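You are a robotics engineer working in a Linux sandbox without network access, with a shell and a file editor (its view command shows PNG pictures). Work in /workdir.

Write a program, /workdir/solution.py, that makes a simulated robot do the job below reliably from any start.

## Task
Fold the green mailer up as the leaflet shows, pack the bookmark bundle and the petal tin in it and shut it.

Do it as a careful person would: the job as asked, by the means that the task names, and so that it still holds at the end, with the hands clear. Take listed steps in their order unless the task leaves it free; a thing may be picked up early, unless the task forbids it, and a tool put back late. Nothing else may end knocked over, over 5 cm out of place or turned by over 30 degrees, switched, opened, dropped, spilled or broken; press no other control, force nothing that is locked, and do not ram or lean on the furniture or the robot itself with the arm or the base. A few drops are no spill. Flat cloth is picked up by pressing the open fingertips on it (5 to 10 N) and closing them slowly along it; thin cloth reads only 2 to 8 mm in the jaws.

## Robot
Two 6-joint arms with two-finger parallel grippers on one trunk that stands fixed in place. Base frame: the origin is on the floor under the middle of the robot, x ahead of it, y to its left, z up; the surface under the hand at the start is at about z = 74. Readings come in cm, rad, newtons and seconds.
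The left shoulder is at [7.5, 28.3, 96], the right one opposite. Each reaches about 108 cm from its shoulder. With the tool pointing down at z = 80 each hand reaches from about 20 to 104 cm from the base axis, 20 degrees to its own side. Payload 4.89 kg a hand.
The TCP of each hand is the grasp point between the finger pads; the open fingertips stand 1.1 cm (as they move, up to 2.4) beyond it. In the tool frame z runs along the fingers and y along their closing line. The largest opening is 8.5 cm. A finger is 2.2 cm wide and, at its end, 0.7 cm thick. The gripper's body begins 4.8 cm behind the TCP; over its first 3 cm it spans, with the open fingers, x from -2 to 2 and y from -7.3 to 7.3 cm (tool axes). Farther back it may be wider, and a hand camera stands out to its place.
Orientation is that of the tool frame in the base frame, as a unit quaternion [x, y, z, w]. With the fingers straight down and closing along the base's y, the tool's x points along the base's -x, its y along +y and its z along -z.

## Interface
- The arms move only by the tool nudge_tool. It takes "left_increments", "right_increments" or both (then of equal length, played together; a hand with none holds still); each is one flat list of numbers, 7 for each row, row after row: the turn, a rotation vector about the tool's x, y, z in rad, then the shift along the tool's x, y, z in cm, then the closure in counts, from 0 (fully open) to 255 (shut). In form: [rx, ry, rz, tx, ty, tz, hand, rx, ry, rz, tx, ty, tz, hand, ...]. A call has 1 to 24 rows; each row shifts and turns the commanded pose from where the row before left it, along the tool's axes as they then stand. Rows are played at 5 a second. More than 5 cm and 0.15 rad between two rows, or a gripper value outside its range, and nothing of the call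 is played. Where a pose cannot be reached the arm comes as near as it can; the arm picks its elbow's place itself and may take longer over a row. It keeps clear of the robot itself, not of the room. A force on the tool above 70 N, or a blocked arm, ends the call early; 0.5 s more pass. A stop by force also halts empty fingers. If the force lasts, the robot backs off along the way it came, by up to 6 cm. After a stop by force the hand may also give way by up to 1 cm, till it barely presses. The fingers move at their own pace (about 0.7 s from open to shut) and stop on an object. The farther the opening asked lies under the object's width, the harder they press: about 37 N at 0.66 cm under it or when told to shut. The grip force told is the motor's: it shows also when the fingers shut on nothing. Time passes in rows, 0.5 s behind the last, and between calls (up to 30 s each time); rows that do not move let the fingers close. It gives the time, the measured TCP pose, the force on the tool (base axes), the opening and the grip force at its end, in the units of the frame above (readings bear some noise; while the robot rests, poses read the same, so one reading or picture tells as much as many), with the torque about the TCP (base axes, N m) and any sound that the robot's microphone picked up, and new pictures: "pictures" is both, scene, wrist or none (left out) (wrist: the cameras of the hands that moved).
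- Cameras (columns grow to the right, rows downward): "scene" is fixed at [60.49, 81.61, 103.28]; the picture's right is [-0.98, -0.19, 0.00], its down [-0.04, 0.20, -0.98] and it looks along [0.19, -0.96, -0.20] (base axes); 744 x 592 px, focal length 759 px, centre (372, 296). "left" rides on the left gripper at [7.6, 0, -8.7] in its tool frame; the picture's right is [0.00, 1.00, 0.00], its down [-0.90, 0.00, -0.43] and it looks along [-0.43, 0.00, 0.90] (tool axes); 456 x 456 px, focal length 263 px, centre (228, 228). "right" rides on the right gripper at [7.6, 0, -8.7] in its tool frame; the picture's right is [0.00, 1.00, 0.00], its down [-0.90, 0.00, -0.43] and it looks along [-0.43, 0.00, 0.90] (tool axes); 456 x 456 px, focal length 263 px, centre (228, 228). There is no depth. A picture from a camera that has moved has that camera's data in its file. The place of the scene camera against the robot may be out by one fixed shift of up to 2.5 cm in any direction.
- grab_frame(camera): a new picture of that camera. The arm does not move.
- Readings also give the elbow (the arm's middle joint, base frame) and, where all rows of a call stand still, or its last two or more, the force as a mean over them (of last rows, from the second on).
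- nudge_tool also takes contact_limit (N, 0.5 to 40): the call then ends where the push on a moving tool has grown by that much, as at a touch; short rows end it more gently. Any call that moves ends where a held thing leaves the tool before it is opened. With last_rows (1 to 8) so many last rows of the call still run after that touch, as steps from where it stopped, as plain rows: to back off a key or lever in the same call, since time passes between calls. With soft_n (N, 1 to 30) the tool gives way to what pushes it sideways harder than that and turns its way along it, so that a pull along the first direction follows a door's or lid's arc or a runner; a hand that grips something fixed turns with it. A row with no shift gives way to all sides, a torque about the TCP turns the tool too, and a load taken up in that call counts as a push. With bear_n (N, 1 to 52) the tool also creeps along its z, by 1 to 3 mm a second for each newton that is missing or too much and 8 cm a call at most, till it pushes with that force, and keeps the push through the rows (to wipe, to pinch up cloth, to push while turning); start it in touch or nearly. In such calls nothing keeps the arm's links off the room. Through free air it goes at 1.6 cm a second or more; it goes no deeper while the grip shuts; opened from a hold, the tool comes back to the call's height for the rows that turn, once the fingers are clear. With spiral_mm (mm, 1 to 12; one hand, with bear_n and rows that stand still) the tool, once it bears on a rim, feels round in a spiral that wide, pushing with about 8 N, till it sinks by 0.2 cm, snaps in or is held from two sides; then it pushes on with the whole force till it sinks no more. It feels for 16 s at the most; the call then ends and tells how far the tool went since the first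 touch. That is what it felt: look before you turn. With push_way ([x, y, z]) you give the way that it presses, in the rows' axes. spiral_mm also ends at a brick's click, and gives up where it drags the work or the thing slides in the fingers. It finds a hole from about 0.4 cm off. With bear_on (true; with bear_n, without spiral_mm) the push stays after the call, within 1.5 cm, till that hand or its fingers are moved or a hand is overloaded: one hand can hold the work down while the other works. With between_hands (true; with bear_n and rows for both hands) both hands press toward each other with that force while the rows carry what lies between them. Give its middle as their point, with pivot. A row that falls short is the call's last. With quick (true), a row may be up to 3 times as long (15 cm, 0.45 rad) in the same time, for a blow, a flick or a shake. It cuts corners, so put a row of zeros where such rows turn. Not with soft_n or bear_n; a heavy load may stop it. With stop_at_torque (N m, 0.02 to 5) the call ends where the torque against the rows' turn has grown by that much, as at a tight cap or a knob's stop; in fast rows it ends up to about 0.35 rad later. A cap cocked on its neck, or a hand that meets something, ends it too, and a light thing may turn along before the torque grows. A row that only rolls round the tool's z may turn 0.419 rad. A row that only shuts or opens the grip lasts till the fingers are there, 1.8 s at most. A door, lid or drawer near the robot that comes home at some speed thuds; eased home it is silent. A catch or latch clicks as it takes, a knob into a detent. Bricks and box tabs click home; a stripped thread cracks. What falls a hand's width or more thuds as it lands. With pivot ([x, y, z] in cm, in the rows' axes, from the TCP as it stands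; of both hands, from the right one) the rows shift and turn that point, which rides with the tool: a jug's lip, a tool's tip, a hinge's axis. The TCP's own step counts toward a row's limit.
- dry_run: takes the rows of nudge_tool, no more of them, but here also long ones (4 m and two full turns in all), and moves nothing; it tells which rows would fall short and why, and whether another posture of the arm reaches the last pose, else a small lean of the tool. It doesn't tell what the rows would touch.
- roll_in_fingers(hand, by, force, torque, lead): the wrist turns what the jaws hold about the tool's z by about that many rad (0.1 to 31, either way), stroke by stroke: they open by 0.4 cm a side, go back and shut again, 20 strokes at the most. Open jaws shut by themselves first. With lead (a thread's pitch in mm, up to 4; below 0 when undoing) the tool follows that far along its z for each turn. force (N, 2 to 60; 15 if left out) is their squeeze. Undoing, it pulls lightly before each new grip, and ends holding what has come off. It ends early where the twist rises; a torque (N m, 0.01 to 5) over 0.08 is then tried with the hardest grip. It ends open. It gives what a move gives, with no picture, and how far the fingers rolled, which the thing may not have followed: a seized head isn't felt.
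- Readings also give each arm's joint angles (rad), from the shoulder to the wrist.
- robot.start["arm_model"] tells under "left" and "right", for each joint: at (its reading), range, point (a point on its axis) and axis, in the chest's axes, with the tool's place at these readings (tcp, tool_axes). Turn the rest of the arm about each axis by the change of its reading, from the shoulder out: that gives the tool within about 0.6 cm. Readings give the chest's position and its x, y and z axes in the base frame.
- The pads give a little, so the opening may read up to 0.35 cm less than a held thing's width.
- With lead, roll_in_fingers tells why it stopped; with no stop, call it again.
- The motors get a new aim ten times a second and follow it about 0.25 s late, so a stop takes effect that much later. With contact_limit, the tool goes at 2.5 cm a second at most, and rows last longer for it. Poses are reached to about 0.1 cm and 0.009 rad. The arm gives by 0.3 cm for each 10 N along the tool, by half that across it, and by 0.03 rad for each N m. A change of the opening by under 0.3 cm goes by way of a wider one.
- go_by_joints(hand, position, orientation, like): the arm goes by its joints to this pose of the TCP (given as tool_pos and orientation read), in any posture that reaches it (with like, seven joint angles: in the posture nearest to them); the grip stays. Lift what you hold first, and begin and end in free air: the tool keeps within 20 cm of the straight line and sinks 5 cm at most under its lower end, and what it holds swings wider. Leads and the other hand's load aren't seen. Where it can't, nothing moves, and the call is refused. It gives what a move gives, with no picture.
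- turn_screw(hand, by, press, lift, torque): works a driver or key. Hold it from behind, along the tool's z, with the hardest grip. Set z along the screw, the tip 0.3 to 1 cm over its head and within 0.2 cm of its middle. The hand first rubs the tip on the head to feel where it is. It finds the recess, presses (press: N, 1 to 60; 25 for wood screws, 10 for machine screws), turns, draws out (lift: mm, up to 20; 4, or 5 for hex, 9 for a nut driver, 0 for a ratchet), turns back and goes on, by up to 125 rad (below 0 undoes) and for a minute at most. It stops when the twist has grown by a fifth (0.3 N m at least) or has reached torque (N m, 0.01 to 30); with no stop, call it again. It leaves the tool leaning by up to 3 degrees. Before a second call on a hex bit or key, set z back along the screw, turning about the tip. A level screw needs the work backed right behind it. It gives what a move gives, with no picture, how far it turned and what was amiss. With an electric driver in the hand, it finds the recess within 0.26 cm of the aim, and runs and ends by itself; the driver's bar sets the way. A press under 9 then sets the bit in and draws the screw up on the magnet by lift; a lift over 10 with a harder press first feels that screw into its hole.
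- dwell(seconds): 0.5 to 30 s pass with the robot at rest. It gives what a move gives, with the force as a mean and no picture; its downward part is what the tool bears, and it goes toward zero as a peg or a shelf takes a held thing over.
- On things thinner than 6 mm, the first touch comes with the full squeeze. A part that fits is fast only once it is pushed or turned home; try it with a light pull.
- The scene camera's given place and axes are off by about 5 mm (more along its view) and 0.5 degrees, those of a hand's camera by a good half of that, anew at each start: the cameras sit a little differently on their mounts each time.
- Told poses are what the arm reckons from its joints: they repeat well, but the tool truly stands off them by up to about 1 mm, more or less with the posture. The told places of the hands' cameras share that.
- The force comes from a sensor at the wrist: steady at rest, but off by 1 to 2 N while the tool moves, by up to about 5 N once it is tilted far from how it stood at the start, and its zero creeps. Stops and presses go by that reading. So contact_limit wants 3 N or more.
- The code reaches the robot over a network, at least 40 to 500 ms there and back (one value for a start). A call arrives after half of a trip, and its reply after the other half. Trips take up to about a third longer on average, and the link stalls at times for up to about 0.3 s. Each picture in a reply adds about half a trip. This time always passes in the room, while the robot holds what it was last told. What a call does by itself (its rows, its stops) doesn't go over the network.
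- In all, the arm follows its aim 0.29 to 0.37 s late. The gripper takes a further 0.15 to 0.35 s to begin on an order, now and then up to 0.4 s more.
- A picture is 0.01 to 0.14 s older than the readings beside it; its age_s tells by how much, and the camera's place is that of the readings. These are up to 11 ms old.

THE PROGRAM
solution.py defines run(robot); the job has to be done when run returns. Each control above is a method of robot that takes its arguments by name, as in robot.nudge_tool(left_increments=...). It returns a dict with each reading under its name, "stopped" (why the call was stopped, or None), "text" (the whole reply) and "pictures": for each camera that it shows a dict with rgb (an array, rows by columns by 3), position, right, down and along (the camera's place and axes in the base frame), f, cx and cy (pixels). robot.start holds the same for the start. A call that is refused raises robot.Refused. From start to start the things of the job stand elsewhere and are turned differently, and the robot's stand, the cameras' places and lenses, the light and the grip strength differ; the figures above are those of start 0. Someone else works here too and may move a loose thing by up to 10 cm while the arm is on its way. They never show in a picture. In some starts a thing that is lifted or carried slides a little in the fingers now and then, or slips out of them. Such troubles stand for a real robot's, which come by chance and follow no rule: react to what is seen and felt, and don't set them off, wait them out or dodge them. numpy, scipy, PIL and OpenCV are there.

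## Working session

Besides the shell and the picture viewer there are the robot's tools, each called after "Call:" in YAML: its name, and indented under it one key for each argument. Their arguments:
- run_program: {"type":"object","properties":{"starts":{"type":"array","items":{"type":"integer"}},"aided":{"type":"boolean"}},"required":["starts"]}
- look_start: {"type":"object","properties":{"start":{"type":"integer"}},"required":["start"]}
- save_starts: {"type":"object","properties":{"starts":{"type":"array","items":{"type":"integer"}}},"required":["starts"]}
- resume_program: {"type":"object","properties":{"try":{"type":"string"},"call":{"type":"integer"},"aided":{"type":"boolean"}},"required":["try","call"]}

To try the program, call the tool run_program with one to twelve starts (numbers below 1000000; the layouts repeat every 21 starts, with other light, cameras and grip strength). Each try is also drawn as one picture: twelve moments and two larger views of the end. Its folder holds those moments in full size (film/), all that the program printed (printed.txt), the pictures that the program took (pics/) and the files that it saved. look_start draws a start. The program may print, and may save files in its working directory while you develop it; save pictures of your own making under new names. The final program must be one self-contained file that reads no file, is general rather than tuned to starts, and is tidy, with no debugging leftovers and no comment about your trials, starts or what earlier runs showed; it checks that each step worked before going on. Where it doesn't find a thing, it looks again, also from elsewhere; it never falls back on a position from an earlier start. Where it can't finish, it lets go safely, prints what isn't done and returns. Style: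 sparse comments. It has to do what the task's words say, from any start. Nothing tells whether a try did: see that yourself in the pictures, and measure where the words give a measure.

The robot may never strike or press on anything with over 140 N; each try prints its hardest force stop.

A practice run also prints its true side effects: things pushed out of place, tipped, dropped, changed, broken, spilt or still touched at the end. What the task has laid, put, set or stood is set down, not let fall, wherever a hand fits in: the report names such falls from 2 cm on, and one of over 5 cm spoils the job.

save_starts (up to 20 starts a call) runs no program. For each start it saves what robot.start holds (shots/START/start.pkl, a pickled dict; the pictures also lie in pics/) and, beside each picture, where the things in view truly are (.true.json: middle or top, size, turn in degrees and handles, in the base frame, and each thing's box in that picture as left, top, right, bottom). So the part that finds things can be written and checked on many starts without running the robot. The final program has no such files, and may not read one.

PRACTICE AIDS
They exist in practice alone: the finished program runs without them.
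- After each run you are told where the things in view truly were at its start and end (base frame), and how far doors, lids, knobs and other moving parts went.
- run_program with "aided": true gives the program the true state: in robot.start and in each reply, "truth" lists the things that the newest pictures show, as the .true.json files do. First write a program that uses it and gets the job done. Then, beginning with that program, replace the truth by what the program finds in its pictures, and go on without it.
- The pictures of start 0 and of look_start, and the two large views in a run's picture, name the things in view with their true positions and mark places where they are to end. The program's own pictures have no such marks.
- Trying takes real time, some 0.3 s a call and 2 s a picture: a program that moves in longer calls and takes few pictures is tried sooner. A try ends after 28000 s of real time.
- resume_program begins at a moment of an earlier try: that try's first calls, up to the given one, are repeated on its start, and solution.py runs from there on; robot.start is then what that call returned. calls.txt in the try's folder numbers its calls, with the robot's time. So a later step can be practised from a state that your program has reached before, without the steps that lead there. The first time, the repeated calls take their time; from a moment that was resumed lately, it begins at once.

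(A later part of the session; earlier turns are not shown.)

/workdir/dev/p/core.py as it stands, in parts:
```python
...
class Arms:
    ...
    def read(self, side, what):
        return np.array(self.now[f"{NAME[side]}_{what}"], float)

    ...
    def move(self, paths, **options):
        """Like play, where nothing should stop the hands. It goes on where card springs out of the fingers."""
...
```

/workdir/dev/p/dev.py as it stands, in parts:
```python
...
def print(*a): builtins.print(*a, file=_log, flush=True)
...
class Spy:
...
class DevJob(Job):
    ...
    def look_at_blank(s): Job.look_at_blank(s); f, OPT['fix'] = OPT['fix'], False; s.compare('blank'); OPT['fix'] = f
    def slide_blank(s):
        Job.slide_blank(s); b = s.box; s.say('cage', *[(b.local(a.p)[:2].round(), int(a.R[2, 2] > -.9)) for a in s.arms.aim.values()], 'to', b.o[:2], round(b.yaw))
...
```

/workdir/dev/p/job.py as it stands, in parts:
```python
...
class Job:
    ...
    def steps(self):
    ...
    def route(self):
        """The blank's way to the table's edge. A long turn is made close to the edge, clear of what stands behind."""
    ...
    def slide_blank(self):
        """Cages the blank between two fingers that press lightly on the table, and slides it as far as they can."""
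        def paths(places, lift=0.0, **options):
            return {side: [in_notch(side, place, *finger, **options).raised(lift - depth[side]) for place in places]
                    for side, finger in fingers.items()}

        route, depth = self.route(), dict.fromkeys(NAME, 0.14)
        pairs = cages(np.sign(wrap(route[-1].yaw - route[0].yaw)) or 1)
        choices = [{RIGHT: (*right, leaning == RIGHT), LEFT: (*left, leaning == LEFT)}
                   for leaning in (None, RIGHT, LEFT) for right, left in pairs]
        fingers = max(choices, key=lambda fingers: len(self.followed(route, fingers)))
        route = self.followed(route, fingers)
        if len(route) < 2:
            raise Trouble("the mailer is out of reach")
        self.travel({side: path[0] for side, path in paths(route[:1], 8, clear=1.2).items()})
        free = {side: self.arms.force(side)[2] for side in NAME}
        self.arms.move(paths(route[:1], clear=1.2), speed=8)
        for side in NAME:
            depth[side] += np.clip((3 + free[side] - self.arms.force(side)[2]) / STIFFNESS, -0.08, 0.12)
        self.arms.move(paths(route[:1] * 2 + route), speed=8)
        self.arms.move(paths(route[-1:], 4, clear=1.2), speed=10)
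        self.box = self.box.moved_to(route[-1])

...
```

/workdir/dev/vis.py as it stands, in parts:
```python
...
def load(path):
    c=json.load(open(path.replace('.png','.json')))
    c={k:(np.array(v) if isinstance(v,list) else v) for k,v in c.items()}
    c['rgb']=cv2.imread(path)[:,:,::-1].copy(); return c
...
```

```bash
cd /workdir; cat dev/p/moves.py dev/p/dev.py; cat mock.py dev/mock.py 2>/dev/null
```

```text
FRONT_HINGE, BACK_HINGE, LID_HINGE = vec(0, -5.65, HALF), vec(0, 5.65, HALF), vec(0, 5.95, 5.94)
LID_LENGTH = 10.92
HUB = vec(0, 4.7, 0)


def sweep(pose_at, start, end, step=8.0):
    return [pose_at(a) for a in np.linspace(start, end, int(abs(end - start) / step) + 2)]


def notch(x, y, slope=0.0):
    """An inner corner of the blank's outline, and the outward normals of its two edges."""
    return vec(x, y, 0), np.array([np.sign(x) * X, unit(vec(np.sign(x) * slope, np.sign(y), 0)), UP])


def cages(sense):
    """Pairs of opposite notches in which two fingers can turn the blank in that sense."""
    pairs = [(notch(14.2 * sense, -5.77), notch(-14.2 * sense, 5.77))]
    pairs += [(notch(14.2 * s, -5.77), notch(-8.25 * s, 21.72, 0.36)) for s in (1, -1)]
    return pairs + [pair[::-1] for pair in pairs]


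def in_notch(side, place, corner, normals, leaning, clear=0.15):
    """Shut fingers that stand on the table in a notch: upright, or leaning toward their shoulder."""
    home = azimuth(shoulder(side) - place.point(corner))
    R = attitude(home, 30 * leaning, home)
    size = np.abs(normals @ turn(UP, home - place.yaw)) @ vec(0.35 if leaning else 1.1, 0.55, 0)
    spot = place.point(corner + np.linalg.solve(normals, size + vec(clear, clear, 0)))
    return Pose(spot + leaning * (0.17 * way(home) - 1.1 * R[:, 0]), R)


# The poses below are the right hand's, in the mailer's frame. The left hand's are their mirror images.

def on_panel(hinge, out, up, angle, r, R):
    """Fingertips behind a panel that has swung from out toward up, r from its hinge."""
    along, push = out * cos(angle) + up * sin(angle), up * cos(angle) - out * sin(angle)
    return touching(hinge + r * along - HALF * push, push, R)


def base_press():
    return touching(vec(0, 2.5, 2 * HALF), -UP, attitude(0, 30, 30))


def front_push(angle):
    R = attitude(-90, ramp(angle, (0, 140), (45, 20)), -90)
    return on_panel(FRONT_HINGE + 3 * X, -Y, UP, angle, ramp(angle, (0, 140), (5.2, 4.0)), R)


def tow_grip(angle, gap):
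    return Pose(FRONT_HINGE + 1.5 * UP, attitude(180), gap).turned(turn(X, 90 - angle), FRONT_HINGE)


def front_grip(angle, gap):
    return Pose(FRONT_HINGE + vec(4.3, 0, 2.0), attitude(0, 25, 0), gap).turned(turn(X, 90 - angle), FRONT_HINGE)


def rolling_press(lean):
    spot = vec(0, -2.4, 2 * HALF)
    return Pose(spot + Y, attitude(-90)).turned(turn(X, lean), spot)


def back_push(angle):
    R = attitude(90, ramp(angle, (10, 50, 90, 138), (45, 65, 50, 30)), 90)
    return on_panel(BACK_HINGE, Y, UP, angle, ramp(angle, (55, 105), (21.0, 8.5)), R)


def back_ear_push(angle):
    wall = ramp(angle, (0, 40, 100, 160), (72, 77, 72, 59))
    R = attitude(0, ramp(angle, (40, 160), (42, 20)), ramp(angle, (0, 50, 160), (12, 0, -70)))
    hinge = BACK_HINGE + vec(9, 1.5 * cos(wall), 1.5 * sin(wall))
    return on_panel(hinge, X, vec(0, -sin(wall), cos(wall)), angle, 3.5, R)


def front_ear_push(angle, wall=82):
    hinge = FRONT_HINGE + vec(9, -2 * cos(wall), 2 * sin(wall))
    return on_panel(hinge, X, vec(0, sin(wall), cos(wall)), angle, 3.3, attitude(-90, 90 - wall, -90))


def ear_grip(gap):
    return Pose(vec(9.08, 0.95, 0.82), attitude(-90, 28, -90), gap)


def brace(angle, roll):
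    """The open hand lies on its side with one finger behind the back wall and the other over the base."""
    R = turn(X, -roll) @ attitude(180, 77, 0)
    corner = R @ vec(-1.1, FULL / 2, reach_of_fingers(FULL))
    return Pose(vec(7.9, 5.76, 3.3) - corner, R, FULL).turned(turn(X, angle - 87), BACK_HINGE)


def flap_push(angle):
    R = turn(X, ramp(angle, (20, 70), (0, 9))) @ attitude(-90, 45, 0)
    return on_panel(vec(9.32, -0.5, HALF), X, UP, angle, 11.0, R)


def roll_push(angle):
    """The inner finger rolls the inner wall over the ears while the outer one stays behind the outer wall."""
    top, lean = min(0.8 * angle, 90), ramp(angle, (45, 90, 135, 170), (45, 25, 10, 0))
    R = attitude(-90, lean, 0)
    along, push = vec(-sin(angle), 0, cos(angle)), vec(-cos(angle), 0, -sin(angle))
    across = vec(cos(lean), 0, -sin(lean))
    lead = max(0, *(-(thick * across + back * R[:, 2]) @ push for thick, back in ((0.6, 0.05), (1.2, 0.7))))
    edge = vec(9.32 - 0.67 * sin(top), -0.5, 5.96 + 0.67 * cos(top)) + 4.4 * along - (HALF + lead) * push
    gap = max(0.0, (9.47 + ramp(angle, (135, 180), (0.3, 0)) - edge[0]) / cos(lean))
    return Pose(edge + across * gap / 2 - R[:, 2] * reach_of_fingers(gap), turn(X, 9) @ R, gap)


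def top_press():
    return touching(vec(8.8, -0.5, 6.11), -UP, roll_push(180).R)


def wall_grip(gap):
    return Pose(vec(8.98, -2.5, 2.2), attitude(-90, 18, -90), gap)


def wall_press():
    R = attitude(0, 15, 0)
    return Pose(vec(9.47, -2.5, 6.15) + 0.5 * R[:, 0], R)


def lid_axes(angle):
    return vec(0, -sin(angle), cos(angle)), vec(0, -cos(angle), -sin(angle))


LID_END = LID_HINGE + LID_LENGTH * lid_axes(-3)[0]


def wing_push(angle):
    along, inward = lid_axes(-3)
    R = attitude(-90, 25, ramp(angle, (0, 60, 170), (15, 0, -80)))
    return on_panel(LID_HINGE + 8.2 * X + 5.8 * along, X, inward, angle, 3.7, R)


def tuck_grip(angle, gap):
    return Pose(LID_END + X + 2 * UP, attitude(0, 20, 0), gap).turned(turn(X, angle - 3), LID_END)


def tuck_at(lid):
    return ramp(lid, (0, 55, 66, 74, 90), (105, 108, 108, 100, 90))


def lid_push(lid, gap=4.1):
    """One finger leads the lid down while the other keeps the tuck bent in."""
    tuck, lean = tuck_at(lid), ramp(lid, (20, 55, 63, 74, 90), (0, 22, 22, 10, 0))
    down, behind = lid_axes(lid + tuck)
    drop = (HALF * cos(tuck) - HALF + gap * cos(lid - lean)) / sin(tuck)
    front = LID_HINGE + 2 * X + LID_LENGTH * lid_axes(lid)[0] + drop * down - HALF * behind
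    R = attitude(0, lean, -90)
    return Pose(front + vec(0, cos(lean), sin(lean)) * gap / 2 - R[:, 2] * reach_of_fingers(gap), R, gap)


def tuck_push(angle, lid):
    """The front finger bends the tuck in till the hand stands ready to lead the lid down."""
    end, crease = lid_push(lid), LID_HINGE + LID_LENGTH * lid_axes(lid)[0]
    tip = end.p + end.R[:, 1] * (end.gap / 2 + 0.3)
    return end.moved(crease + turn(X, angle - tuck_at(lid)) @ (tip - crease) - tip)


import builtins, json, sys, time, traceback
np.set_printoptions(precision=2, suppress=True, linewidth=220)
_log = open('log.txt', 'w')
def print(*a): builtins.print(*a, file=_log, flush=True)
def truth(r): return {t['name'].replace('green mailer ', '').replace('green ', ''): t for t in r.get('truth', [])}
TN = {'front': 'front wall', 'back': 'back wall', 'lid': 'lid', 'tuck': 'tuck'}
for _s in NAME:
    for _a, _b in (('front ear', 'front ear'), ('back ear', 'back ear'), ('wing', 'lid wing'), ('outer', 'outer wall'), ('top', 'wall top'), ('inner', 'inner wall')): TN[_a, _s] = NAME[_s] + ' ' + _b
def ab(n): return n[0].upper() if isinstance(n, str) else ('R' if n[1] > 0 else 'L') + ''.join(w[0] for w in n[0].split())
def true_folds(T):
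    out = {}
    for k, n in TN.items():
        t = T.get(n) or (next((v for m, v in T.items() if 'tuck' in m), None) if k == 'tuck' else None)
        if t and 'now' in t: out[k] = t['now']
    m = T.get('mailer')
    if m and 'back' not in out and m['tilt'] < 3:
        seen = [k for k in ('lid', ('back ear', 1), ('back ear', -1), ('wing', 1), ('wing', -1)) if TN[k] in T and (k == 'lid' or k[0] != 'wing' or 'lid' in out)]
        def miss(B):
            fr = Mailer(*m['centre'][:2], m['yaw'], out | {'back': B}).frames()
            return sum(np.sum((fr[k][0] @ (PANELS[k].corners.min(0) + PANELS[k].corners.max(0)) / 2 + fr[k][1] - T[TN[k]]['centre']) ** 2) for k in seen)
        if seen and any(T[TN[k]]['centre'][2] > 75 for k in seen): out['back'] = min(np.arange(40, 100, 1.), key=miss)
    return out
def angles(T):
    m = T.get('mailer'); s = ''
    if m: s = 'M %.1f %.1f %.1f %d t%s | ' % (m['centre'][0], m['centre'][1], m['centre'][2] - 74.1, m['yaw'], m['tilt'])
    return s + ' '.join('%s=%.0f' % (ab(k), a) for k, a in true_folds(T).items() if abs(a) >= 2.5 and not (k[0] in ('outer', 'top', 'inner', 'front ear', 'back ear', 'wing') and abs(a - 90) < 3))
class Spy:
    def __init__(s, robot, n=0): s.r = robot; s.n = n; s.start = robot.start; s.Refused = robot.Refused; s.T = truth(robot.start); s.shots = []
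    def __getattr__(s, k):
        f = getattr(s.r, k)
        def g(**kw):
            s.n += 1; r = f(**kw)
            odd = [l for l in r['text'].split('\n') if l and not l.startswith(('left_', 'right_', 'chest', 'time_s', 'left joints', 'right joints')) and 'commanded pose now lies' not in l and not l.startswith('stops so far')]
            if odd and k not in ('grab_frame', 'dry_run'): print('  #%d NOTE' % s.n, ' / '.join(odd).replace('; the commanded pose is now the measured one', '')[:200])
            if k == 'grab_frame': s.T.update(truth(r)); s.shots.append((s.n, kw['camera']))
            else: s.T = {}
            return r
        return g
def enc(v):
    if isinstance(v, np.ndarray): return {'@': 'arr', 'v': v.tolist()}
    if isinstance(v, np.generic): return v.item()
    if isinstance(v, dict): return {'@': 'dict', 'v': [[enc(a), enc(b)] for a, b in v.items()]}
    if isinstance(v, tuple): return {'@': 'tuple', 'v': [enc(a) for a in v]}
    if isinstance(v, list): return [enc(a) for a in v]
    if isinstance(v, (Place, Pose, Thing)): return {'@': type(v).__name__, 'v': enc(v.__dict__)}
    return v
def dec(v):
    if isinstance(v, list): return [dec(a) for a in v]
    if not isinstance(v, dict): return v
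    k, v = v['@'], v['v']
    if k == 'arr': return np.array(v)
    if k == 'dict': return {dec(a): dec(b) for a, b in v}
    if k == 'tuple': return tuple(dec(v))
    o = object.__new__(globals()[k]); o.__dict__.update(dec(v)); return o
OPT = dict(trace=(), snap=(), fix=False, until=99)
class DevJob(Job):
    def say(s, *a): print('#%d %.0fs' % (s.arms.robot.n, s.arms.now['time_s']), *a)
    def where(s):
        f = sys._getframe(2)
        while f.f_code.co_name in ('work', 'do', 'press', '<dictcomp>', '<listcomp>', 'grab_front', 'drop_front', 'look', 'grab_wall', 'drop_wall', '<lambda>'): f = f.f_back
        return f.f_code.co_name, f.f_lineno - f.f_code.co_firstlineno
    def snap(s):
        r = s.arms.robot; return angles(truth(r.grab_frame(camera='scene')))
    def work(s, paths, **o):
        name, line = s.where()
        try: Job.work(s, paths, **o)
        finally:
            if name in OPT['trace'] or name in OPT['snap']:
                a = s.arms; t = ' '.join('%s%s F%s%s' % (NAME[h][0], '*' * (h in paths), np.round(s.box.M.T @ a.force(h)).astype(int), ' g%.2f' % a.gap(h) if a.gap(h) > .01 else '') for h in NAME)
                s.say(name, line, t, s.snap() if name in OPT['snap'] else '')
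    def compare(s, tag):
        T = s.arms.robot.T; m = T.get('mailer'); b = s.box
        if not m: return s.say(tag, 'est %.1f %.1f %.0f' % (*b.o[:2], b.yaw), ' '.join('%s=%.0f' % (ab(k), a) for k, a in b.folds.items() if abs(a) > 4))
        e = b.M.T @ (b.o - m['centre']); F = true_folds(T); dy = wrap(b.yaw - m['yaw'])
        s.say(tag, angles(T), '| err %.2f %.2f %.1f' % (e[0], e[1], dy), ' '.join('%s%+.0f' % (ab(k), b.folds[k] - a) for k, a in F.items() if abs(b.folds[k] - a) > 2.5))
        if OPT['fix']:
            if np.hypot(*e[:2]) > .25 or abs(dy) > 1.6: s.box = b.moved_to(Place(*m['centre'][:2], m['yaw'])); s.say('FIXED')
            s.box = s.box.folded(F)
    def look(s, *a, **k):
        name, line = s.where(); n = len(s.arms.robot.shots); before = s.box
        try: return Job.look(s, *a, **k)
        finally:
            json.dump(enc(dict(before=before, args=list(a), after=s.box, shots=s.arms.robot.shots[n:], mounts=s.mounts, truth=s.arms.robot.T, name=name)), open('look_%03d.json' % s.arms.robot.n, 'w'))
            s.compare('look ' + name)
    def let_go(s):
        e = sys.exc_info()[1]; s.say('SETBACK', e, '<'.join('%s:%d' % (f.f_code.co_name, n - f.f_code.co_firstlineno) for f, n in list(traceback.walk_tb(e.__traceback__))[::-1] if f.f_code.co_name not in ('move', 'work', 'do', '<lambda>', 'insist')) if e else '', 'g %.2f %.2f' % (s.arms.gap(1), s.arms.gap(-1))); Job.let_go(s)
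    def draw_near(s, *a): s.say('draw_near', *a[1:]); Job.draw_near(s, *a)
    def look_at_blank(s): Job.look_at_blank(s); f, OPT['fix'] = OPT['fix'], False; s.compare('blank'); OPT['fix'] = f
    def slide_blank(s):
        Job.slide_blank(s); b = s.box; s.say('cage', *[(b.local(a.p)[:2].round(), int(a.R[2, 2] > -.9)) for a in s.arms.aim.values()], 'to', b.o[:2], round(b.yaw))
    def calibrate(s):
        if OPT.get('nocal'): return
        T = s.arms.robot.T; Job.calibrate(s); s.arms.robot.T = T; s.compare('calibrated')
    def spot(s, thing, *a):
        r = Job.spot(s, thing, *a); t = s.arms.robot.T.get(thing.name); p = thing.place
        s.say('spot', thing.name[-6:], p.o[:2], '%.0f' % p.yaw, 'err %s %.0f' % (p.o[:2] - t['centre'][:2], 0 if thing.round else wrap(p.yaw - t['yaw'])) if t else '')
        return r
def run(robot):
    ck = globals().get('CK'); job = DevJob(Spy(robot, ck['n'] if ck else 0)); first = 0
    if ck:
        d = dec(ck['state']); job.arms.aim = d.pop('aim'); job.arms.clicks = d.pop('clicks', 0); job.__dict__.update(d); first = ck['step']
    steps = job.steps()
    try:
        for i in range(first, min(len(steps), OPT['until'])):
            steps[i][1](); job.say('DONE', i, steps[i][0][:24], 'cpu %.0f' % time.process_time())
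            json.dump(dict(n=job.arms.robot.n, step=i + 1, state=enc({**{k: v for k, v in job.__dict__.items() if k != 'arms'}, 'aim': job.arms.aim, 'clicks': job.arms.clicks})), open('ck_%d.json' % (i + 1), 'w'))
    except Exception as e:
        job.say('TROUBLE', repr(e), ' < '.join('%s:%d' % (f.name, f.lineno) for f in traceback.extract_tb(e.__traceback__)[::-1]))
"""offline robot: follows the rows by IK, tells reach, wrist and clearance"""
import numpy as np, pickle, sys, importlib.util
from scipy.spatial.transform import Rotation as Rot
S=pickle.load(open('/workdir/shots/4/start.pkl','rb'))
def fk(h,q):
    m=S['arm_model'][h]; R=np.eye(3); t=np.zeros(3); J=[]
    for i in range(7):
        if i==2: continue
        ax=np.array(m['axis'][i]); ax=ax/np.linalg.norm(ax); pt=np.array(m['point'][i])
        J.append((R@ax,R@pt+t)); Ri=Rot.from_rotvec(ax*(q[len(J)-1]-m['at'][i])).as_matrix()
        t=t+R@(pt-Ri@pt); R=R@Ri
    p=R@np.array(m['tcp'])+t
    Jm=np.array([np.r_[np.cross(a,p-o),a*20] for a,o in J]).T
    return p+[0,0,96],R@np.array(m['tool_axes']).T,Jm,[o+[0,0,96] for a,o in J]
def ik(h,q,p,R):
    rg=np.array([r for i,r in enumerate(S['arm_model'][h]['range']) if i!=2])
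    for _ in range(25):
        pp,RR,J,_=fk(h,q); e=np.r_[p-pp,20*Rot.from_matrix(R@RR.T).as_rotvec()]
        if np.linalg.norm(e)<.01: break
        d=np.linalg.solve(J.T@J+.5*np.eye(6),J.T@e); q=np.clip(q+d/max(1,np.abs(d).max()/.3),rg[:,0],rg[:,1])
    return q,np.linalg.norm(e)
def wrist_low(h,q):
    p,R,J,O=fk(h,q); return min(O[3][2],(p-24.2*R[:,2])[2])-74
def arm_y(h,q):
    p,R,J,O=fk(h,q); m=S['arm_model'][h]; a=J[3:,1]/20; a2=J[3:,4]/20
    def cyl(c,ax,l,r): return c[1]-l*abs(ax[1])-r*np.sqrt(max(0,1-ax[1]**2))
    return min(cyl(O[3],a,5.5,4.2),cyl(O[2],a,6.5,5.8),cyl(O[4],a2,5.5,4.0),cyl(p-24.2*R[:,2],R[:,2],5.5,4.0))
def boxpts(x,y,s,d=.7):
    g=[np.linspace(a,b,max(2,int((b-a)/d)+2)) for a,b in (x,y,s)]
    P=np.stack(np.meshgrid(*g,indexing='ij'),-1); m=np.ones(P.shape[:3],bool); m[1:-1,1:-1,1:-1]=False
    return P[m]
def handpts(gap):
    """points (x,y,s behind the shut tip); second result: which are the fingertips"""
    s0=5.69-np.sqrt(5.715**2-(gap/2-.55)**2); g=gap/2; out=[]
    for sg in (-1,1):
        out+=[boxpts((-1.1,1.1),(g,g+.65),(s0,s0+3.7),.4)*[1,sg,1],boxpts((-1.1,1.1),(g+.65,g+1.25),(s0+.65,s0+3.7),.4)*[1,sg,1]]
        k=6.1+1.2*min(1,gap/6)
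        for t in np.linspace(0,1,8):
            y=g+2.6+t*(k-g-2.6); s=s0+4.6+t*4.1
            out.append(boxpts((-1.35-.35*t,1.35+.35*t),(y-1.5,y),(s-.4,s+.4))*[1,sg,1])
        out.append(boxpts((-1.7,1.7),(1,k),(s0+8.7,11.5),1)*[1,sg,1])
    a=np.linspace(0,6.28,24)
    for s in np.arange(9,31,1.): out.append(np.c_[np.cos(a),np.sin(a),0*a]*(3.75 if s>=12 else 2)+[0,0,s])
    out+=[boxpts((6.2,9.3),(-1.6,1.6),(10.8,14.2),1),boxpts((-5.8,-3.3),(-2,2),(10.3,14.3),1)]
    P=np.vstack(out); return P,P[:,2]<s0+2
def world(tcp,R,gap):
    P,tip=handpts(gap); return tcp+(P*[1,1,-1]+[0,0,2.4])@R.T,tip
from scipy.spatial import cKDTree
import os
DBG=[int(v) for v in os.environ.get("DBG","").split()]
class Mock:
    class Refused(Exception): pass
    def __init__(s,box):
        s.box=box; s.q={h:np.array([v for i,v in enumerate(S['arm_model'][h]['at']) if i!=2]) for h in('left','right')}
        s.P={h:fk(h,s.q[h])[:2] for h in s.q}; s.g={h:8.53 for h in s.q}; s.n=0; s.t=0; s.start=s.reply(); s.start['arm_model']=S['arm_model']; s.job=None; s.hold=0; s.trav={}
    def reply(s):
        r={'stopped':None,'text':'','time_s':s.t,'pictures':{},'truth':[dict(name='green mailer',centre=[s.box[0],s.box[1],74.1],yaw=s.box[2],tilt=0)]}
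        for h in s.q: r.update({h+'_tool_pos':s.P[h][0],h+'_orientation':Rot.from_matrix(s.P[h][1]).as_quat(),h+'_wrist_force':np.zeros(3),h+'_finger_gap':s.g[h]})
        return r
    def grab_frame(s,**k): s.n+=1; return s.reply()
    def dwell(s,**k): s.n+=1; return s.reply()
    def nudge_tool(s,**k):
        s.n+=1; rows={h:np.reshape(k[h+'_increments'],(-1,7)) for h in s.q if h+'_increments' in k}; n=len(next(iter(rows.values()))); s.t+=n/5+.7
        hh=lo=s5=wz=cd=wy=99; err=q6=0
        f=sys._getframe(1); names=[]
        while f:
            if f.f_code.co_filename.endswith('solution.py'): names.append((f.f_code.co_name,f.f_lineno-f.f_code.co_firstlineno))
            f=f.f_back
        trav=any(a=='travel' for a,b in names); watch=[h for h in rows if trav or s.trav.get(h)]
        for h in rows: s.trav[h]=trav
        for i in range(n):
            for h in rows:
                r=rows[h][i]; assert np.linalg.norm(r[:3])<=.15 and np.linalg.norm(r[3:6])<=5,r
                p,R=s.P[h]; s.P[h]=(p+R@r[3:6],R@Rot.from_rotvec(r[:3]).as_matrix()); s.g[h]=max(8.53*(1-r[6]/255),s.hold)
                s.q[h],e=ik(h,s.q[h],*s.P[h]); err=max(err,e); s5=min(s5,abs(np.sin(s.q[h][4]))); q6=max(q6,abs(s.q[h][5])); wz=min(wz,wrist_low(h,s.q[h]))
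            if 'right' in rows: wy=min(wy,arm_y('right',s.q['right']))
            if s.n in DBG: print(s.n,i,round(arm_y('right',s.q['right']),1),[(h,np.degrees(s.q[h]).round(),s.P[h][0].round(1)) for h in rows])
            W={h:world(*s.P[h],s.g[h]) for h in s.q}
            hh=min(hh,cKDTree(W['left'][0][::3]).query(W['right'][0][::3],distance_upper_bound=8)[0].min())
            for h in rows: lo=min(lo,W[h][0][~W[h][1],2].min()-74)
            if s.job and s.job.box:
                for h in watch:
                    for name,(R,t) in s.job.box.frames().items():
                        L=(W[h][0]-t)@R; cd=min(cd,np.hypot(np.maximum(s.m.PANELS[name].outside(L),0),L[:,2]-.15).min())
        bad=[t for t,c in (('WALL %.1f'%wy,wy<float(os.environ.get('WALL',-56.5))),('IK %.1f'%err,err>.1),('hands %.1f'%hh,hh<3),('low %.1f'%lo,lo<.8),('card %.1f'%cd,cd<2),('wrist %.1f'%wz,wz<10),('sing %.2f'%s5,s5<.3),('q6 %.0f'%np.degrees(q6),q6>2.95)) if c]
        if bad and not getattr(s,'quiet',0): print('  call',s.n,'<'.join('%s:%d'%x for x in names if x[0] not in('g','play','move','work','do','run','<lambda>','insist')),'+'.join(h[0] for h in rows),*bad)
        return s.reply()
EDGE={2:65,10:64.5,12:64.5,16:65}
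def go(layout,until=99,first=0):
    import json
    sp=importlib.util.spec_from_file_location('sol','/workdir/solution.py'); m=importlib.util.module_from_spec(sp); sp.loader.exec_module(m)
    T={x['name']:x for x in json.load(open(f'/workdir/shots/{layout}/pics/000_scene.true.json'))['things']}
    for k in('left','right'): T.update({x['name']:x for x in json.load(open(f'/workdir/shots/{layout}/pics/000_{k}.true.json'))['things']})
    r=Mock([0,0,0]); r.m=m
    class J(m.Job):
        def views(s,poses): s.travel(poses); r.t+=.5*len(poses); return []
        def survey(s):
            sv=s.survey_views(); next(sv)
            if os.environ.get('SURVEY'): list(sv)
            t=T['green mailer']; s.box=m.Mailer(*t['centre'][:2],t['yaw'])
            s.edge=m.Place(EDGE.get(layout,59.5),0,-90) if layout!=7 else m.Place(42.9,-42.1,-134.5); s.extent=((-50,68) if layout in(3,6,8,10,12,13,15,16,20) else (-60,58)) if layout!=7 else(-69,51)
            if os.environ.get('SHORT'): s.extent=(-50,68)
            for th in(s.bundle,s.tin): th.place=m.Place(*T[th.name]['centre'][:2],T[th.name]['yaw'])
        def look_at_blank(s): s.views_of_box(m.NAME,50); r.quiet or print('   blank',s.box.o[:2].round(),round(s.box.yaw))
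        def check_grip(s,*a): pass
        def pick(s,thing): r.hold=thing.width; return m.Job.pick(s,thing)
        def carry(s,thing,*a): p=thing.place.o[:2].round(); m.Job.carry(s,thing,*a); r.hold=0; r.quiet or print('   carry',thing.name,p,thing.place.o[:2].round())
        def draw_near(s,*a): r.quiet or print('   draw',a[1:]); m.Job.draw_near(s,*a)
    m.fit=m.measure=lambda b,*a,**k:b
    m.confirmed=lambda *a,**k:True
    m.find_thing=lambda th,v,z=74:th.place if z==74 else j.box
    j=J(r); r.job=j
    try:
        for i,(w,f) in enumerate(j.steps()[:until]):
            r.quiet=i<first; f()
    except m.Trouble as t: print('TROUBLE',w,t)
    print('layout',layout,'calls',r.n,'time %.0f'%r.t)
if __name__=='__main__':
    import os; os.chdir('/workdir/tmp')
    for l in sys.argv[3:]: go(int(l),int(sys.argv[2]),int(sys.argv[1]))
```

```bash
cd /workdir; dev/logs 048_start43 . 260 | head -30; sed -n 1,30p runs/048_start43/calls.txt | cut -c1-200; ls runs/048_start43 runs/048_start43/film
```

```text
== 048_start43
#6 11s spot bundle [86.97 32.15] 328 err [0.17 0.05] 0
#15 32s spot bundle [87.4 34.23] 328 err [0.1 0.23] 0
#18 36s blank M 86.4 2.2 129 | err -0.27 0.18 0.1 
 #20 NOTE stopped in row 5 (left hand): the force on the tool passed its limit at 70 N (the readings are from after the stop)
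#20 43s SETBACK stopped in row 5 (left hand): the force on the tool passed its limit at 70 N (the readings are from after the stop); the commanded pose is now the measured one slide_blank:16<slide_blank:1<bring_blank:6 g 0.00 1.23
#24 48s blank M 86.4 2.0 129 | err -0.25 0.18 0.2 
#29 66s cage (([-11., 23]), 0) (([17., -8]), 0) to [73.51 10.6] 192
#32 69s blank M 73.4 10.5 -169 | err 0.18 0.41 0.3 
#37 85s cage (([11., 23]), 0) (([-16., -8]), 0) to [66.68 7.09] -103
#40 89s blank M 66.8 7.2 -103 | err 0.56 -0.16 0.3 
#44 99s cage (([16., -8]), 0) (([-16., 8]), 0) to [64.96 6] -90
#47 102s blank M 64.9 5.9 -91 | err 0.49 -0.19 0.7 
#62 138s calibrated M 64.9 5.9 -91 | err 0.02 0.07 0.3 
#73 162s push_front M 65.1 5.9 -90 F=74 | err 0.12 0.07 0.1 
#82 191s pull M 68.5 6.1 150 F=70 | err -0.07 0.10 0.0 
#95 230s push_back M 68.5 6.1 150 F=58 B=66 | err -0.09 0.06 -0.1 
#104 259s pull M 69.0 6.2 -90 F=58 B=62 | err 0.11 0.04 0.2 
#118 309s push_ears M 69.0 6.2 -90 F=74 Lfe=86 Lbe=84 B=58 | err 0.14 0.12 0.4 Rw+3
#132 358s push_ears M 69.1 6.3 -89 F=74 Rfe=85 Rbe=84 Lfe=86 Lbe=84 B=59 | err 0.12 0.08 -0.4 Rw+3
#154 423s square_walls M 69.1 6.3 -89 F=87 B=87 Rfe=84 | err 0.05 0.10 -0.1 Rw+4
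#163 448s seat_tabs 4 r* F[2 0 9] g0.94 l F[0 -2 5] g0.28 M 69.2 6.3 -89 F=87 Rt=71 Ri=109 B=88
#165 450s seat_tabs 6 r* F[0 1 0] g0.91 l F[0 -2 6] g0.32 M 69.2 6.3 -89 F=87 Rt=72 Ri=109 B=88
 #166 NOTE heard: click, click
#167 453s seat_tabs 7 r* F[4 0 15] g0.94 l F[0 0 3] g0.32 M 69.2 6.3 -89 F=87 Rt=80 Ri=100 B=88
#169 455s seat_tabs 8 r* F[0 0 0] g1.96 l F[0 -2 7] g0.32 M 69.2 6.3 -89 F=87 Rt=80 Ri=99 B=88
#177 469s roll_right M 69.2 6.4 -89 F=87 Ri=87 Lfe=86 Lbe=84 B=87 | err -0.01 0.07 0.4 Rbe-23 Rw+3 Rt-3 Ri+3
 #188 NOTE heard: click, click
#189 507s seat_tabs 4 r F[1 0 8] g0.94 l* F[-3 0 2] g0.94 M 69.4 6.6 -89 F=87 B=87 Lt=81 Li=100
#191 509s seat_tabs 6 r F[1 1 9] g0.94 l* F[-3 -1 1] g0.94 M 69.4 6.6 -89 F=87 B=87 Lt=81 Li=100
1 2.6 s nudge_tool
2 2.8 s grab_frame
3 3.2 s grab_frame
4 7.7 s nudge_tool
5 10.9 s nudge_tool
6 11.2 s grab_frame
7 13.7 s nudge_tool
8 16.2 s nudge_tool
9 18.7 s nudge_tool
10 24.4 s nudge_tool
11 26.1 s nudge_tool
12 28.8 s nudge_tool
13 30.0 s nudge_tool
14 32.5 s nudge_tool
15 32.8 s grab_frame
16 36.2 s nudge_tool
17 36.5 s grab_frame
18 36.9 s grab_frame
19 40.5 s nudge_tool
20 42.6 s nudge_tool
21 45.9 s nudge_tool
22 48.5 s nudge_tool
23 48.8 s grab_frame
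24 49.2 s grab_frame
25 52.7 s nudge_tool
26 54.5 s nudge_tool
27 60.2 s nudge_tool
28 64.5 s nudge_tool
29 65.9 s nudge_tool
30 69.4 s nudge_tool
runs/048_start43:
calls.txt
ck_1.json
ck_10.json
ck_11.json
ck_2.json
ck_3.json
ck_4.json
ck_5.json
ck_6.json
ck_7.json
ck_8.json
ck_9.json
film
film.png
log.txt
look_073.json
look_082.json
look_095.json
look_104.json
look_118.json
look_132.json
look_154.json
look_177.json
look_203.json
look_216.json
look_230.json
look_252.json
look_264.json
pics
printed.txt
solution.py

runs/048_start43/film:
00_0s.png
01_43s.png
02_66s.png
03_110s.png
04_162s.png
05_245s.png
06_306s.png
07_431s.png
08_505s.png
09_542s.png
10_608s.png
11_711s.png
```

View /workdir/runs/048_start43/film/01_43s.png

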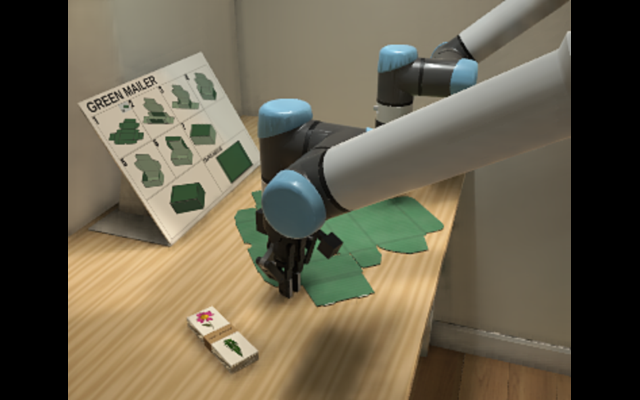

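```bash
cd /workdir; cat runs/048_start43/printed.txt | head; ls runs/048_start43/pics | head -20; cat dev/sheet.py; python3 - <<'E'
import json
d=json.load(open('runs/048_start43/ck_2.json'))
print(json.dumps(d)[:3000])
E
```

```text
000_left.json
000_left.png
000_right.json
000_right.png
000_scene.json
000_scene.png
002_right.json
002_right.png
003_left.json
003_left.png
007_left.json
007_left.png
019_left.json
019_left.png
022_right.json
022_right.png
023_left.json
023_left.png
030_right.json
030_right.png
import cv2,numpy as np,sys
def sheet(ims,cols,size,out='/workdir/tmp/a.png'):
    ims=[cv2.resize(m,(size,int(size*m.shape[0]/m.shape[1])),interpolation=cv2.INTER_AREA) for m in ims]
    h=max(m.shape[0] for m in ims); ims=[np.pad(m,((0,h-m.shape[0]),(0,0),(0,0))) for m in ims]
    ims+=[0*ims[0]]*(-len(ims)%cols)
    cv2.imwrite(out,np.vstack([np.hstack(ims[i:i+cols]) for i in range(0,len(ims),cols)]))
if __name__=='__main__':
    ims=[]
    for f in sys.argv[3:]:
        m=cv2.imread(f); cv2.putText(m,f.split('/')[-3][4:]+' '+f.split('/')[-1][:-4],(5,m.shape[0]-8),0,.7,(0,255,255),2); ims.append(m)
    sheet(ims,int(sys.argv[1]),int(sys.argv[2]))
{"n": 15, "step": 2, "state": {"@": "dict", "v": [["mounts", {"@": "dict", "v": [[1, {"@": "arr", "v": [0.0, 0.0, 0.0, 0.0, 0.0, 0.0]}], [-1, {"@": "arr", "v": [0.0, 0.0, 0.0, 0.0, 0.0, 0.0]}]]}], ["box", {"@": "Mailer", "v": {"@": "dict", "v": [["o", {"@": "arr", "v": [86.04308689977736, 2.0301067502887835, 74.0]}], ["yaw", 128.86918816121977], ["M", {"@": "arr", "v": [[-0.6275444525788181, -0.778580734437702, 0.0], [0.778580734437702, -0.6275444525788181, 0.0], [0.0, 0.0, 1.0]]}], ["folds", {"@": "dict", "v": [["base", 0.0], ["front", 0.0], ["back", 0.0], ["lid", 0.0], ["tuck", 0.0], [{"@": "tuple", "v": ["front ear",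 1]}, 0.0], [{"@": "tuple", "v": ["back ear", 1]}, 0.0], [{"@": "tuple", "v": ["wing", 1]}, 0.0], [{"@": "tuple", "v": ["outer", 1]}, 0.0], [{"@": "tuple", "v": ["top", 1]}, 0.0], [{"@": "tuple", "v": ["inner", 1]}, 0.0], [{"@": "tuple", "v": ["front ear", -1]}, 0.0], [{"@": "tuple", "v": ["back ear", -1]}, 0.0], [{"@": "tuple", "v": ["wing", -1]}, 0.0], [{"@": "tuple", "v": ["outer", -1]}, 0.0], [{"@": "tuple", "v": ["top", -1]}, 0.0], [{"@": "tuple", "v": ["inner", -1]}, 0.0]]}]]}}], ["edge", {"@": "Place", "v": {"@": "dict", "v": [["o", {"@": "arr", "v": [59.44997736311943, -0.051879905430729865, 74.0]}], ["yaw", -90.05], ["M", {"@": "arr", "v": [[-0.0008726645152349888, 0.9999996192282494, 0.0], [-0.9999996192282494, -0.0008726645152349888, 0.0], [0.0, 0.0, 1.0]]}]]}}], ["extent", {"@": "tuple", "v": [-60.0, 59.0]}], ["fast", {"@": "dict", "v": []}], ["brace_slack", 0.0], ["bundle", {"@": "Thing", "v": {"@": "dict", "v": [["name", "bookmark bundle"], ["length", 13.0], ["width", 4.5], ["height", 1.7], ["flower", 3.9], ["round", false], ["rim", {"@": "arr", "v": [[-6.0, -2.25, -0.0], [-5.2, -2.25, -0.0], [-4.4, -2.25, -0.0], [-3.6000000000000005, -2.25, -0.0], [-2.8000000000000007, -2.25, -0.0], [-2.000000000000001, -2.25, -0.0], [1.9999999999999982, -2.25, 0.0], [2.799999999999997, -2.25, 0.0], [3.599999999999998, -2.25, 0.0], [4.399999999999999, -2.25, 0.0], [5.1999999999999975, -2.25, 0.0], [5.9999999999999964, -2.25, 0.0], [-6.0, 2.25, 0.0], [-5.2, 2.25, 0.0], [-4.4, 2.25, 0.0], [-3.6000000000000005, 2.25, 0.0], [-2.8000000000000007, 2.25, 0.0], [-2.000000000000001, 2.25, 0.0], [1.9999999999999982, 2.25, 0.0], [2.799999999999997, 2.25, 0.0], [3.599999999999998, 2.25, 0.0], [4.399999999999999, 2.25, 0.0], [5.1999999999999975, 2.25, 0.0], [5.9999999999999964, 2.25, 0.0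], [-6.5, -1.75, -0.0], [-6.5, -1.25, -0.0], [-6.5, -0.75, -0.0], [-6.5, -0.25, -0.0], [-6.5, 0.25, 0.0], [-6.5, 0.75, 0.0], [-6.5, 1.25, 0.0], [-6.5, 1.75, 0.0], [6.5, -1.75, 0.0], [6.5, -1.25, 0.0], [6.5, -0.75, 0.0], [6.5, -0.25, 0.0], [6.5, 0.25, 0.0], [6.5, 0.75, 0.0], [6.5, 1.25, 0.0], [6.5, 1.75, 0.0]]}], ["normals", {"@": "arr", "v": [[-0.0, -1.0, -0.0], [-0.0, -1.0, -0.0], [-0.0, -1.0, -0.0], [-0.0, -1.0, -0.0], [-0.0, -1.0, -0.0], [-0.0, -1.0, -0.0], [-0.0, -1.0, -0.0], [-0.0, -1.0, -0.0], [-0.0, -1.0, -0.0], [-0.0, -1.0, -0.0], [-0.0, -1.0, -0.0], [-0.0
```

```bash
cd /workdir; cat runs/048_start43/log.txt | head -12 | cut -c1-250; cat > tmp/x.py <<'E'
_g = Spy.__getattr__
def _ga(s, k):
    f = _g(s, k)
    def g(**kw):
        r = f(**kw)
        if k != 'grab_frame':
            print('--', s.n, {a: (len(b) // 7 if isinstance(b, list) else b) for a, b in kw.items()})
            print('   L', r['left_tool_pos'], r['left_wrist_force'], r['left_finger_gap'], 'R', r['right_tool_pos'], r['right_wrist_force'], [l for l in r['text'].split('\n') if 'commanded' in l], np.round(r['left_joint angles'], 2))
        return r
    return g
Spy.__getattr__ = _ga
_p = Arms.play
def _play(s, paths, **o):
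    r = _p(s, paths, **o); print('   aim', {h: s.aim[h].tcp for h in paths}); return r
Arms.play = _play
def _st(s): return [(w, f) for w, f in Job.steps(s)[:2]] + [('x', lambda: (s.look_at_blank(), s.slide_blank()))]
DevJob.steps = _st
E
cd dev; EXTRA=tmp/x.py ./mk ""
```

```text
#3 3s DONE 0 find the mailer and the  cpu 3
#6 11s spot bundle [86.97 32.15] 328 err [0.17 0.05] 0
#15 32s spot bundle [87.4  34.23] 328 err [0.1  0.23] 0
#15 32s DONE 1 make room for folding cpu 8
#18 36s blank M 86.4 2.2 0.0 129 t0 |  | err -0.27 0.18 0.1 
  #20 NOTE stopped in row 5 (left hand): the force on the tool passed its limit at 70 N (the readings are from after the stop)
#20 43s SETBACK stopped in row 5 (left hand): the force on the tool passed its limit at 70 N (the readings are from after the stop); the commanded pose is now the measured one slide_blank:16<slide_blank:1<bring_blank:6 g 0.00 1.23
#24 48s blank M 86.4 2.0 0.1 129 t0 |  | err -0.25 0.18 0.2 
#29 66s cage (array([-11.,  23.]), 0) (array([17., -8.]), 0) to [73.51 10.6 ] 192
#32 69s blank M 73.4 10.5 0.1 -169 t0 |  | err 0.18 0.41 0.3 
#37 85s cage (array([11., 23.]), 0) (array([-16.,  -8.]), 0) to [66.68  7.09] -103
#40 89s blank M 66.8 7.2 0.1 -103 t0 |  | err 0.56 -0.16 0.3 
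```

Call:
run_program:
  starts: [43]
  aided: true

```text
start 43: the program ran to its end; ended at 56 s after 23 calls; force stops 0; side effects: none; picture: runs/049_start43/film.png
truly, at the start (base frame, cm): green mailer middle [86.4, 2.2, 74.1], turned 129.0 degrees; bookmark bundle middle [86.8, 32.1, 74.8], turned -32.0 degrees; green mailer inside top [86.1, 1.9, 74.3], turned 129.0 degrees; petal tin middle [93.2, -31.1, 74.9], turned 129.0 degrees; green mailer right inner wall middle [74.6, 16.6, 74.1], turned to 0.0 degrees (shut 90.0, open 0.0); green mailer right wall top middle [76.6, 14.2, 74.1], turned to 0.0 degrees (shut 90.0, open 0.0); green mailer right back ear middle [72.6, 5.7, 74.1], turned to 0.0 degrees (shut 90.0, open 0.0); green mailer right outer wall middle [78.6, 11.7, 74.1], turned to -0.0 degrees (shut 90.0, open 0.0); green mailer right lid wing middle [66.7, -0.6, 74.1], turned to 0.0 degrees (shut 90.0, open 0.0); green mailer right front ear middle [85.6, 16.4, 74.1], turned to -0.0 degrees (shut 90.0, open 0.0)
truly, at the end (base frame, cm): green mailer middle [73.3, 10.4, 74.2], turned -170.0 degrees; bookmark bundle middle [87.4, 34.0, 74.8], turned -32.0 degrees; green mailer inside top [73.3, 10.1, 74.3], turned -170.0 degrees; petal tin middle [93.2, -31.1, 74.9], turned 129.0 degrees; green mailer right front ear middle [60.5, 16.7, 74.2], turned to -0.4 degrees (shut 90.0, open 0.0); green mailer left lid wing middle [86.4, -4.5, 74.2], turned to 0.5 degrees (shut 90.0, open 0.0); green mailer right wall top middle [58.0, 7.7, 74.1], turned to -0.0 degrees (shut 90.0, open 0.0); green mailer right inner wall middle [54.9, 7.2, 74.1], turned to 0.1 degrees (shut 90.0, open 0.0); green mailer right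 outer wall middle [61.2, 8.3, 74.2], turned to -0.4 degrees (shut 90.0, open 0.0); green mailer tuck flap middle [77.6, -14.1, 74.2], turned to 0.1 degrees (shut 90.0, open 0.0); green mailer lid middle [76.2, -6.2, 74.2], turned to 0.1 degrees (shut 90.0, open 0.0); green mailer left back ear middle [86.0, 4.2, 74.2], turned to 0.1 degrees (shut 90.0, open 0.0); green mailer front wall middle [71.8, 18.8, 74.2], turned to -0.2 degrees (shut 90.0, open 0.0); green mailer right back ear middle [63.4, 0.2, 74.2], turned to 0.0 degrees (shut 90.0, open 0.0); green mailer back wall middle [74.8, 2.0, 74.2], turned to -0.1 degrees (shut 90.0, open 0.0); green mailer right lid wing middle [66.1, -8.1, 74.2], turned to 0.0 degrees (shut 90.0, open 0.0)
truly, parts that move: green mailer right inner wall turns from 90 (shut) to 0 (open) degrees: 0 at the start, 0 to 0.1 on the way, 0.1 at the end; green mailer right wall top turns from 90 (shut) to 0 (open) degrees: 0 at the start, 0 to 0 on the way, -0 at the end; green mailer right back ear turns from 90 (shut) to 0 (open) degrees: 0 at the start, 0 to 0 on the way, 0 at the end; green mailer right outer wall turns from 90 (shut) to 0 (open) degrees: -0 at the start, -0.4 to -0 on the way, -0.4 at the end; green mailer right lid wing turns from 90 (shut) to 0 (open) degrees: 0 at the start, 0 to 0 on the way, 0 at the end; green mailer right front ear turns from 90 (shut) to 0 (open) degrees: -0 at the start, -0.5 to -0 on the way, -0.4 at the end; green mailer tuck flap turns from 90 (shut) to 0 (open) degrees: -0 at the start, -0 to 0.1 on the way, 0.1 at the end; green mailer front wall turns from 90 (shut) to 0 (open) degrees: 0 at the start, -0.2 to 0 on the way, -0.2 at the end
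```

```bash
cd /workdir; cat runs/049*/log.txt | cut -c1-330
```

```text
-- 1 {'right_increments': 9, 'left_increments': 9}
   L [47.69, 31.98, 114.61] [-1.9, 0.8, -3.4] 0.0 R [47.7, -31.89, 114.59] [-0.2, -1.9, 0.2] [] [-0.12 -0.49  0.    2.15  2.22  1.51 -0.1 ]
   aim {1: array([ 47.68, -32.  , 114.58]), -1: array([ 47.68,  32.  , 114.58])}
#3 3s DONE 0 find the mailer and the  cpu 3
-- 4 {'right_increments': 5}
   L [47.68, 32.0, 114.62] [-1.9, 1.4, -3.9] 0.0 R [45.97, -34.95, 100.4] [-0.4, 0.2, -0.1] [] [-0.12 -0.49  0.    2.15  2.22  1.51 -0.1 ]
   aim {1: array([ 46. , -35. , 100.4])}
-- 5 {'left_increments': 12}
   L [89.97, 32.47, 93.45] [-0.6, -0.3, -0.7] 8.5 R [45.96, -34.96, 100.39] [0.3, 0.0, 0.3] [] [-0.04  0.88  0.    0.85  1.82  1.59  0.2 ]
   aim {-1: array([89.98, 32.48, 93.32])}
#6 12s spot bundle [86.9  32.22] 328 err [0.1  0.12] 0
-- 7 {'left_increments': 7}
   L [86.93, 32.18, 80.74] [0.0, -0.7, 0.1] 8.5 R [45.96, -34.96, 100.39] [-0.1, -0.3, 0.0] [] [-0.04  0.95  0.    1.04  1.99  1.57 -0.6 ]
   aim {-1: array([86.9 , 32.22, 80.72])}
-- 8 {'left_increments': 2, 'contact_limit': 6}
   L [86.97, 32.18, 76.7] [-0.1, 0.0, 0.7] 8.5 R [45.96, -34.96, 100.39] [-0.1, 0.1, 0.1] [] [-0.04  1.    0.    1.05  2.05  1.57 -0.6 ]
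   aim {-1: array([86.9 , 32.22, 76.72])}
-- 9 {'left_increments': 1}
   L [86.94, 32.2, 76.73] [0.7, -0.4, -0.2] 4.51 R [45.96, -34.96, 100.39] [0.0, 0.0, -0.1] [] [-0.04  1.    0.    1.06  2.05  1.57 -0.6 ]
   aim {-1: array([86.9 , 32.22, 76.72])}
-- 10 {'left_increments': 2}
   L [87.5, 33.92, 77.87] [0.2, -0.1, -0.5] 4.51 R [45.95, -34.97, 100.39] [-0.1, 0.2, 0.1] [] [-0.07  0.99  0.    1.03  2.02  1.57 -0.62]
   aim {-1: array([87.48, 33.92, 77.92])}
-- 11 {'left_increments': 5, 'contact_limit': 4}
   L [87.49, 33.9, 76.74] [0.3, -0.1, 0.7] 4.51 R [45.96, -34.96, 100.39] [-0.1, -0.1, 0.4] ["stopped in row 5 (left hand): the force on the tool changed by as much as was asked; the commanded pose now lies on the row's line, as far along as the tool got"] [-0.06  1.    0.    1.04  2.04  1.57 -0.62]
   aim {-1: array([87.49, 33.9 , 76.74])}
-- 12 {'left_increments': 7}
   L [87.48, 33.87, 85.77] [0.1, 0.2, -0.6] 5.28 R [45.96, -34.96, 100.39] [0.1, 0.1, 0.3] [] [-0.06  0.91  0.    0.98  1.88  1.57 -0.62]
   aim {-1: array([87.49, 33.9 , 85.74])}
-- 13 {'right_increments': 2}
   L [87.49, 33.87, 85.75] [-0.4, 0.1, -0.4] 5.28 R [45.96, -34.96, 100.39] [0.1, 0.1, 0.2] [] [-0.06  0.91  0.    0.98  1.88  1.57 -0.62]
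   aim {1: array([ 46. , -35. , 100.4])}
-- 14 {'left_increments': 8}
   L [90.37, 34.74, 93.31] [-0.2, -0.2, -0.7] 8.47 R [45.96, -34.96, 100.39] [-0.3, -0.1, 0.0] [] [-0.07  0.89  0.    0.84  1.82  1.59  0.22]
   aim {-1: array([90.32, 34.73, 93.32])}
#15 35s spot bundle [87.54 34.17] 328 err [0.14 0.17] 0
#15 35s DONE 1 make room for folding cpu 9
-- 16 {'right_increments': 11, 'left_increments': 11}
   L [69.07, 14.78, 112.84] [-1.1, 1.1, -2.4] 0.0 R [69.17, -14.35, 112.9] [-0.2, -0.3, 0.4] [] [ 0.09  0.19  0.    1.6   2.24  1.22 -0.62]
   aim {1: array([ 69.19, -14.37, 112.87]), -1: array([ 69.19,  14.66, 112.87])}
#18 39s blank M 86.4 2.2 0.0 129 t0 |  | err -0.27 0.16 -0.1 
-- 19 {'right_increments': 9, 'left_increments': 9}
   L [82.15, 19.93, 84.2] [0.3, 0.0, -0.7] 0.0 R [74.6, -20.95, 84.22] [0.0, 0.2, 0.3] [] [ 0.11  0.86  0.    1.12  1.97  1.57 -0.22]
   aim {1: array([ 74.65, -20.93,  84.26]), -1: array([82.24, 19.87, 84.26])}
-- 20 {'right_increments': 5, 'left_increments': 5}
   L [82.15, 19.92, 76.32] [-0.6, -0.1, 2.2] 0.0 R [74.6, -20.94, 76.38] [-0.2, 0.3, 1.3] [] [ 0.11  0.95  0.    1.16  2.11  1.57 -0.22]
   aim {1: array([ 74.65, -20.93,  76.26]), -1: array([82.24, 19.87, 76.26])}
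-- 21 {'right_increments': 24, 'left_increments': 24}
   L [66.51, 23.65, 76.33] [2.1, 0.7, 2.3] 0.0 R [73.86, -14.24, 76.39] [-4.1, -0.1, 6.6] [] [ 0.08  0.65  0.    1.76  2.41  1.57 -0.24]
-- 22 {'right_increments': 17, 'left_increments': 17}
   L [56.79, 14.61, 76.25] [-0.5, -0.5, -0.1] 0.0 R [87.26, -9.22, 76.39] [-2.5, -2.1, 5.4] [] [ 0.26  0.56  0.    1.94  2.5   1.57 -0.24]
   aim {1: array([87.32, -9.21, 76.16]), -1: array([56.88, 14.42, 76.26])}
-- 23 {'right_increments': 3, 'left_increments': 3}
   L [55.6, 15.45, 80.2] [0.4, 0.0, -0.4] 0.0 R [88.44, -9.72, 80.17] [0.2, 0.1, -0.4] [] [ 0.25  0.46  0.    1.97  2.43  1.57 -0.25]
   aim {1: array([88.5 , -9.72, 80.16]), -1: array([55.65, 15.24, 80.26])}
#23 56s cage (array([-11.,  23.]), 0) (array([17., -8.]), 0) to [73.52 10.6 ] 191
#23 56s DONE 2 x cpu 10
```

```bash
cd /workdir; python3 - <<'E'
import re
p='dev/p/job.py'; s=open(p).read()
s=s.replace("""        self.arms.move(paths(route[:1], clear=1.2), speed=8)
""","""        self.arms.move(paths(route[:1], 1, clear=1.2), speed=10)
        self.arms.move(paths(route[:1], clear=1.2), speed=2)
""")
open(p,'w').write(s)
E
dev/logs 048_start55 'push_lid|pack' 200; ls runs/048_start55/pics | tail -4; python3 dev/sheet.py 2 456 $(ls runs/048_start55/pics/*.png | tail -2) $(ls runs/048_start62/pics/*.png | tail -2)
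```

```text
== 048_start55
#199 521s pack M 67.4 6.3 -89 Lt=93 Li=86 B=87 | err 0.04 0.17 -0.3 Lt-4 Li+4
#211 551s pack M 67.4 6.3 -89 Lt=93 Li=86 B=87 | err 0.01 0.19 -0.5 Lt-4 Li+4
#227 587s pack M 67.4 6.3 -89 Lt=93 Li=86 B=87 | err 0.00 0.18 -0.4 Lt-4 Li+4
#249 661s push_lid_flaps M 67.7 6.3 -90 T=40 B=87 | err -0.12 0.18 0.2 Lw+4
#261 698s push_lid M 67.8 6.3 -90 F=86 B=88 L=92 T=86 | err 0.11 0.14 0.1 B+3 T-4 Lw+4
305_right.json
305_right.png
306_left.json
306_left.png
```

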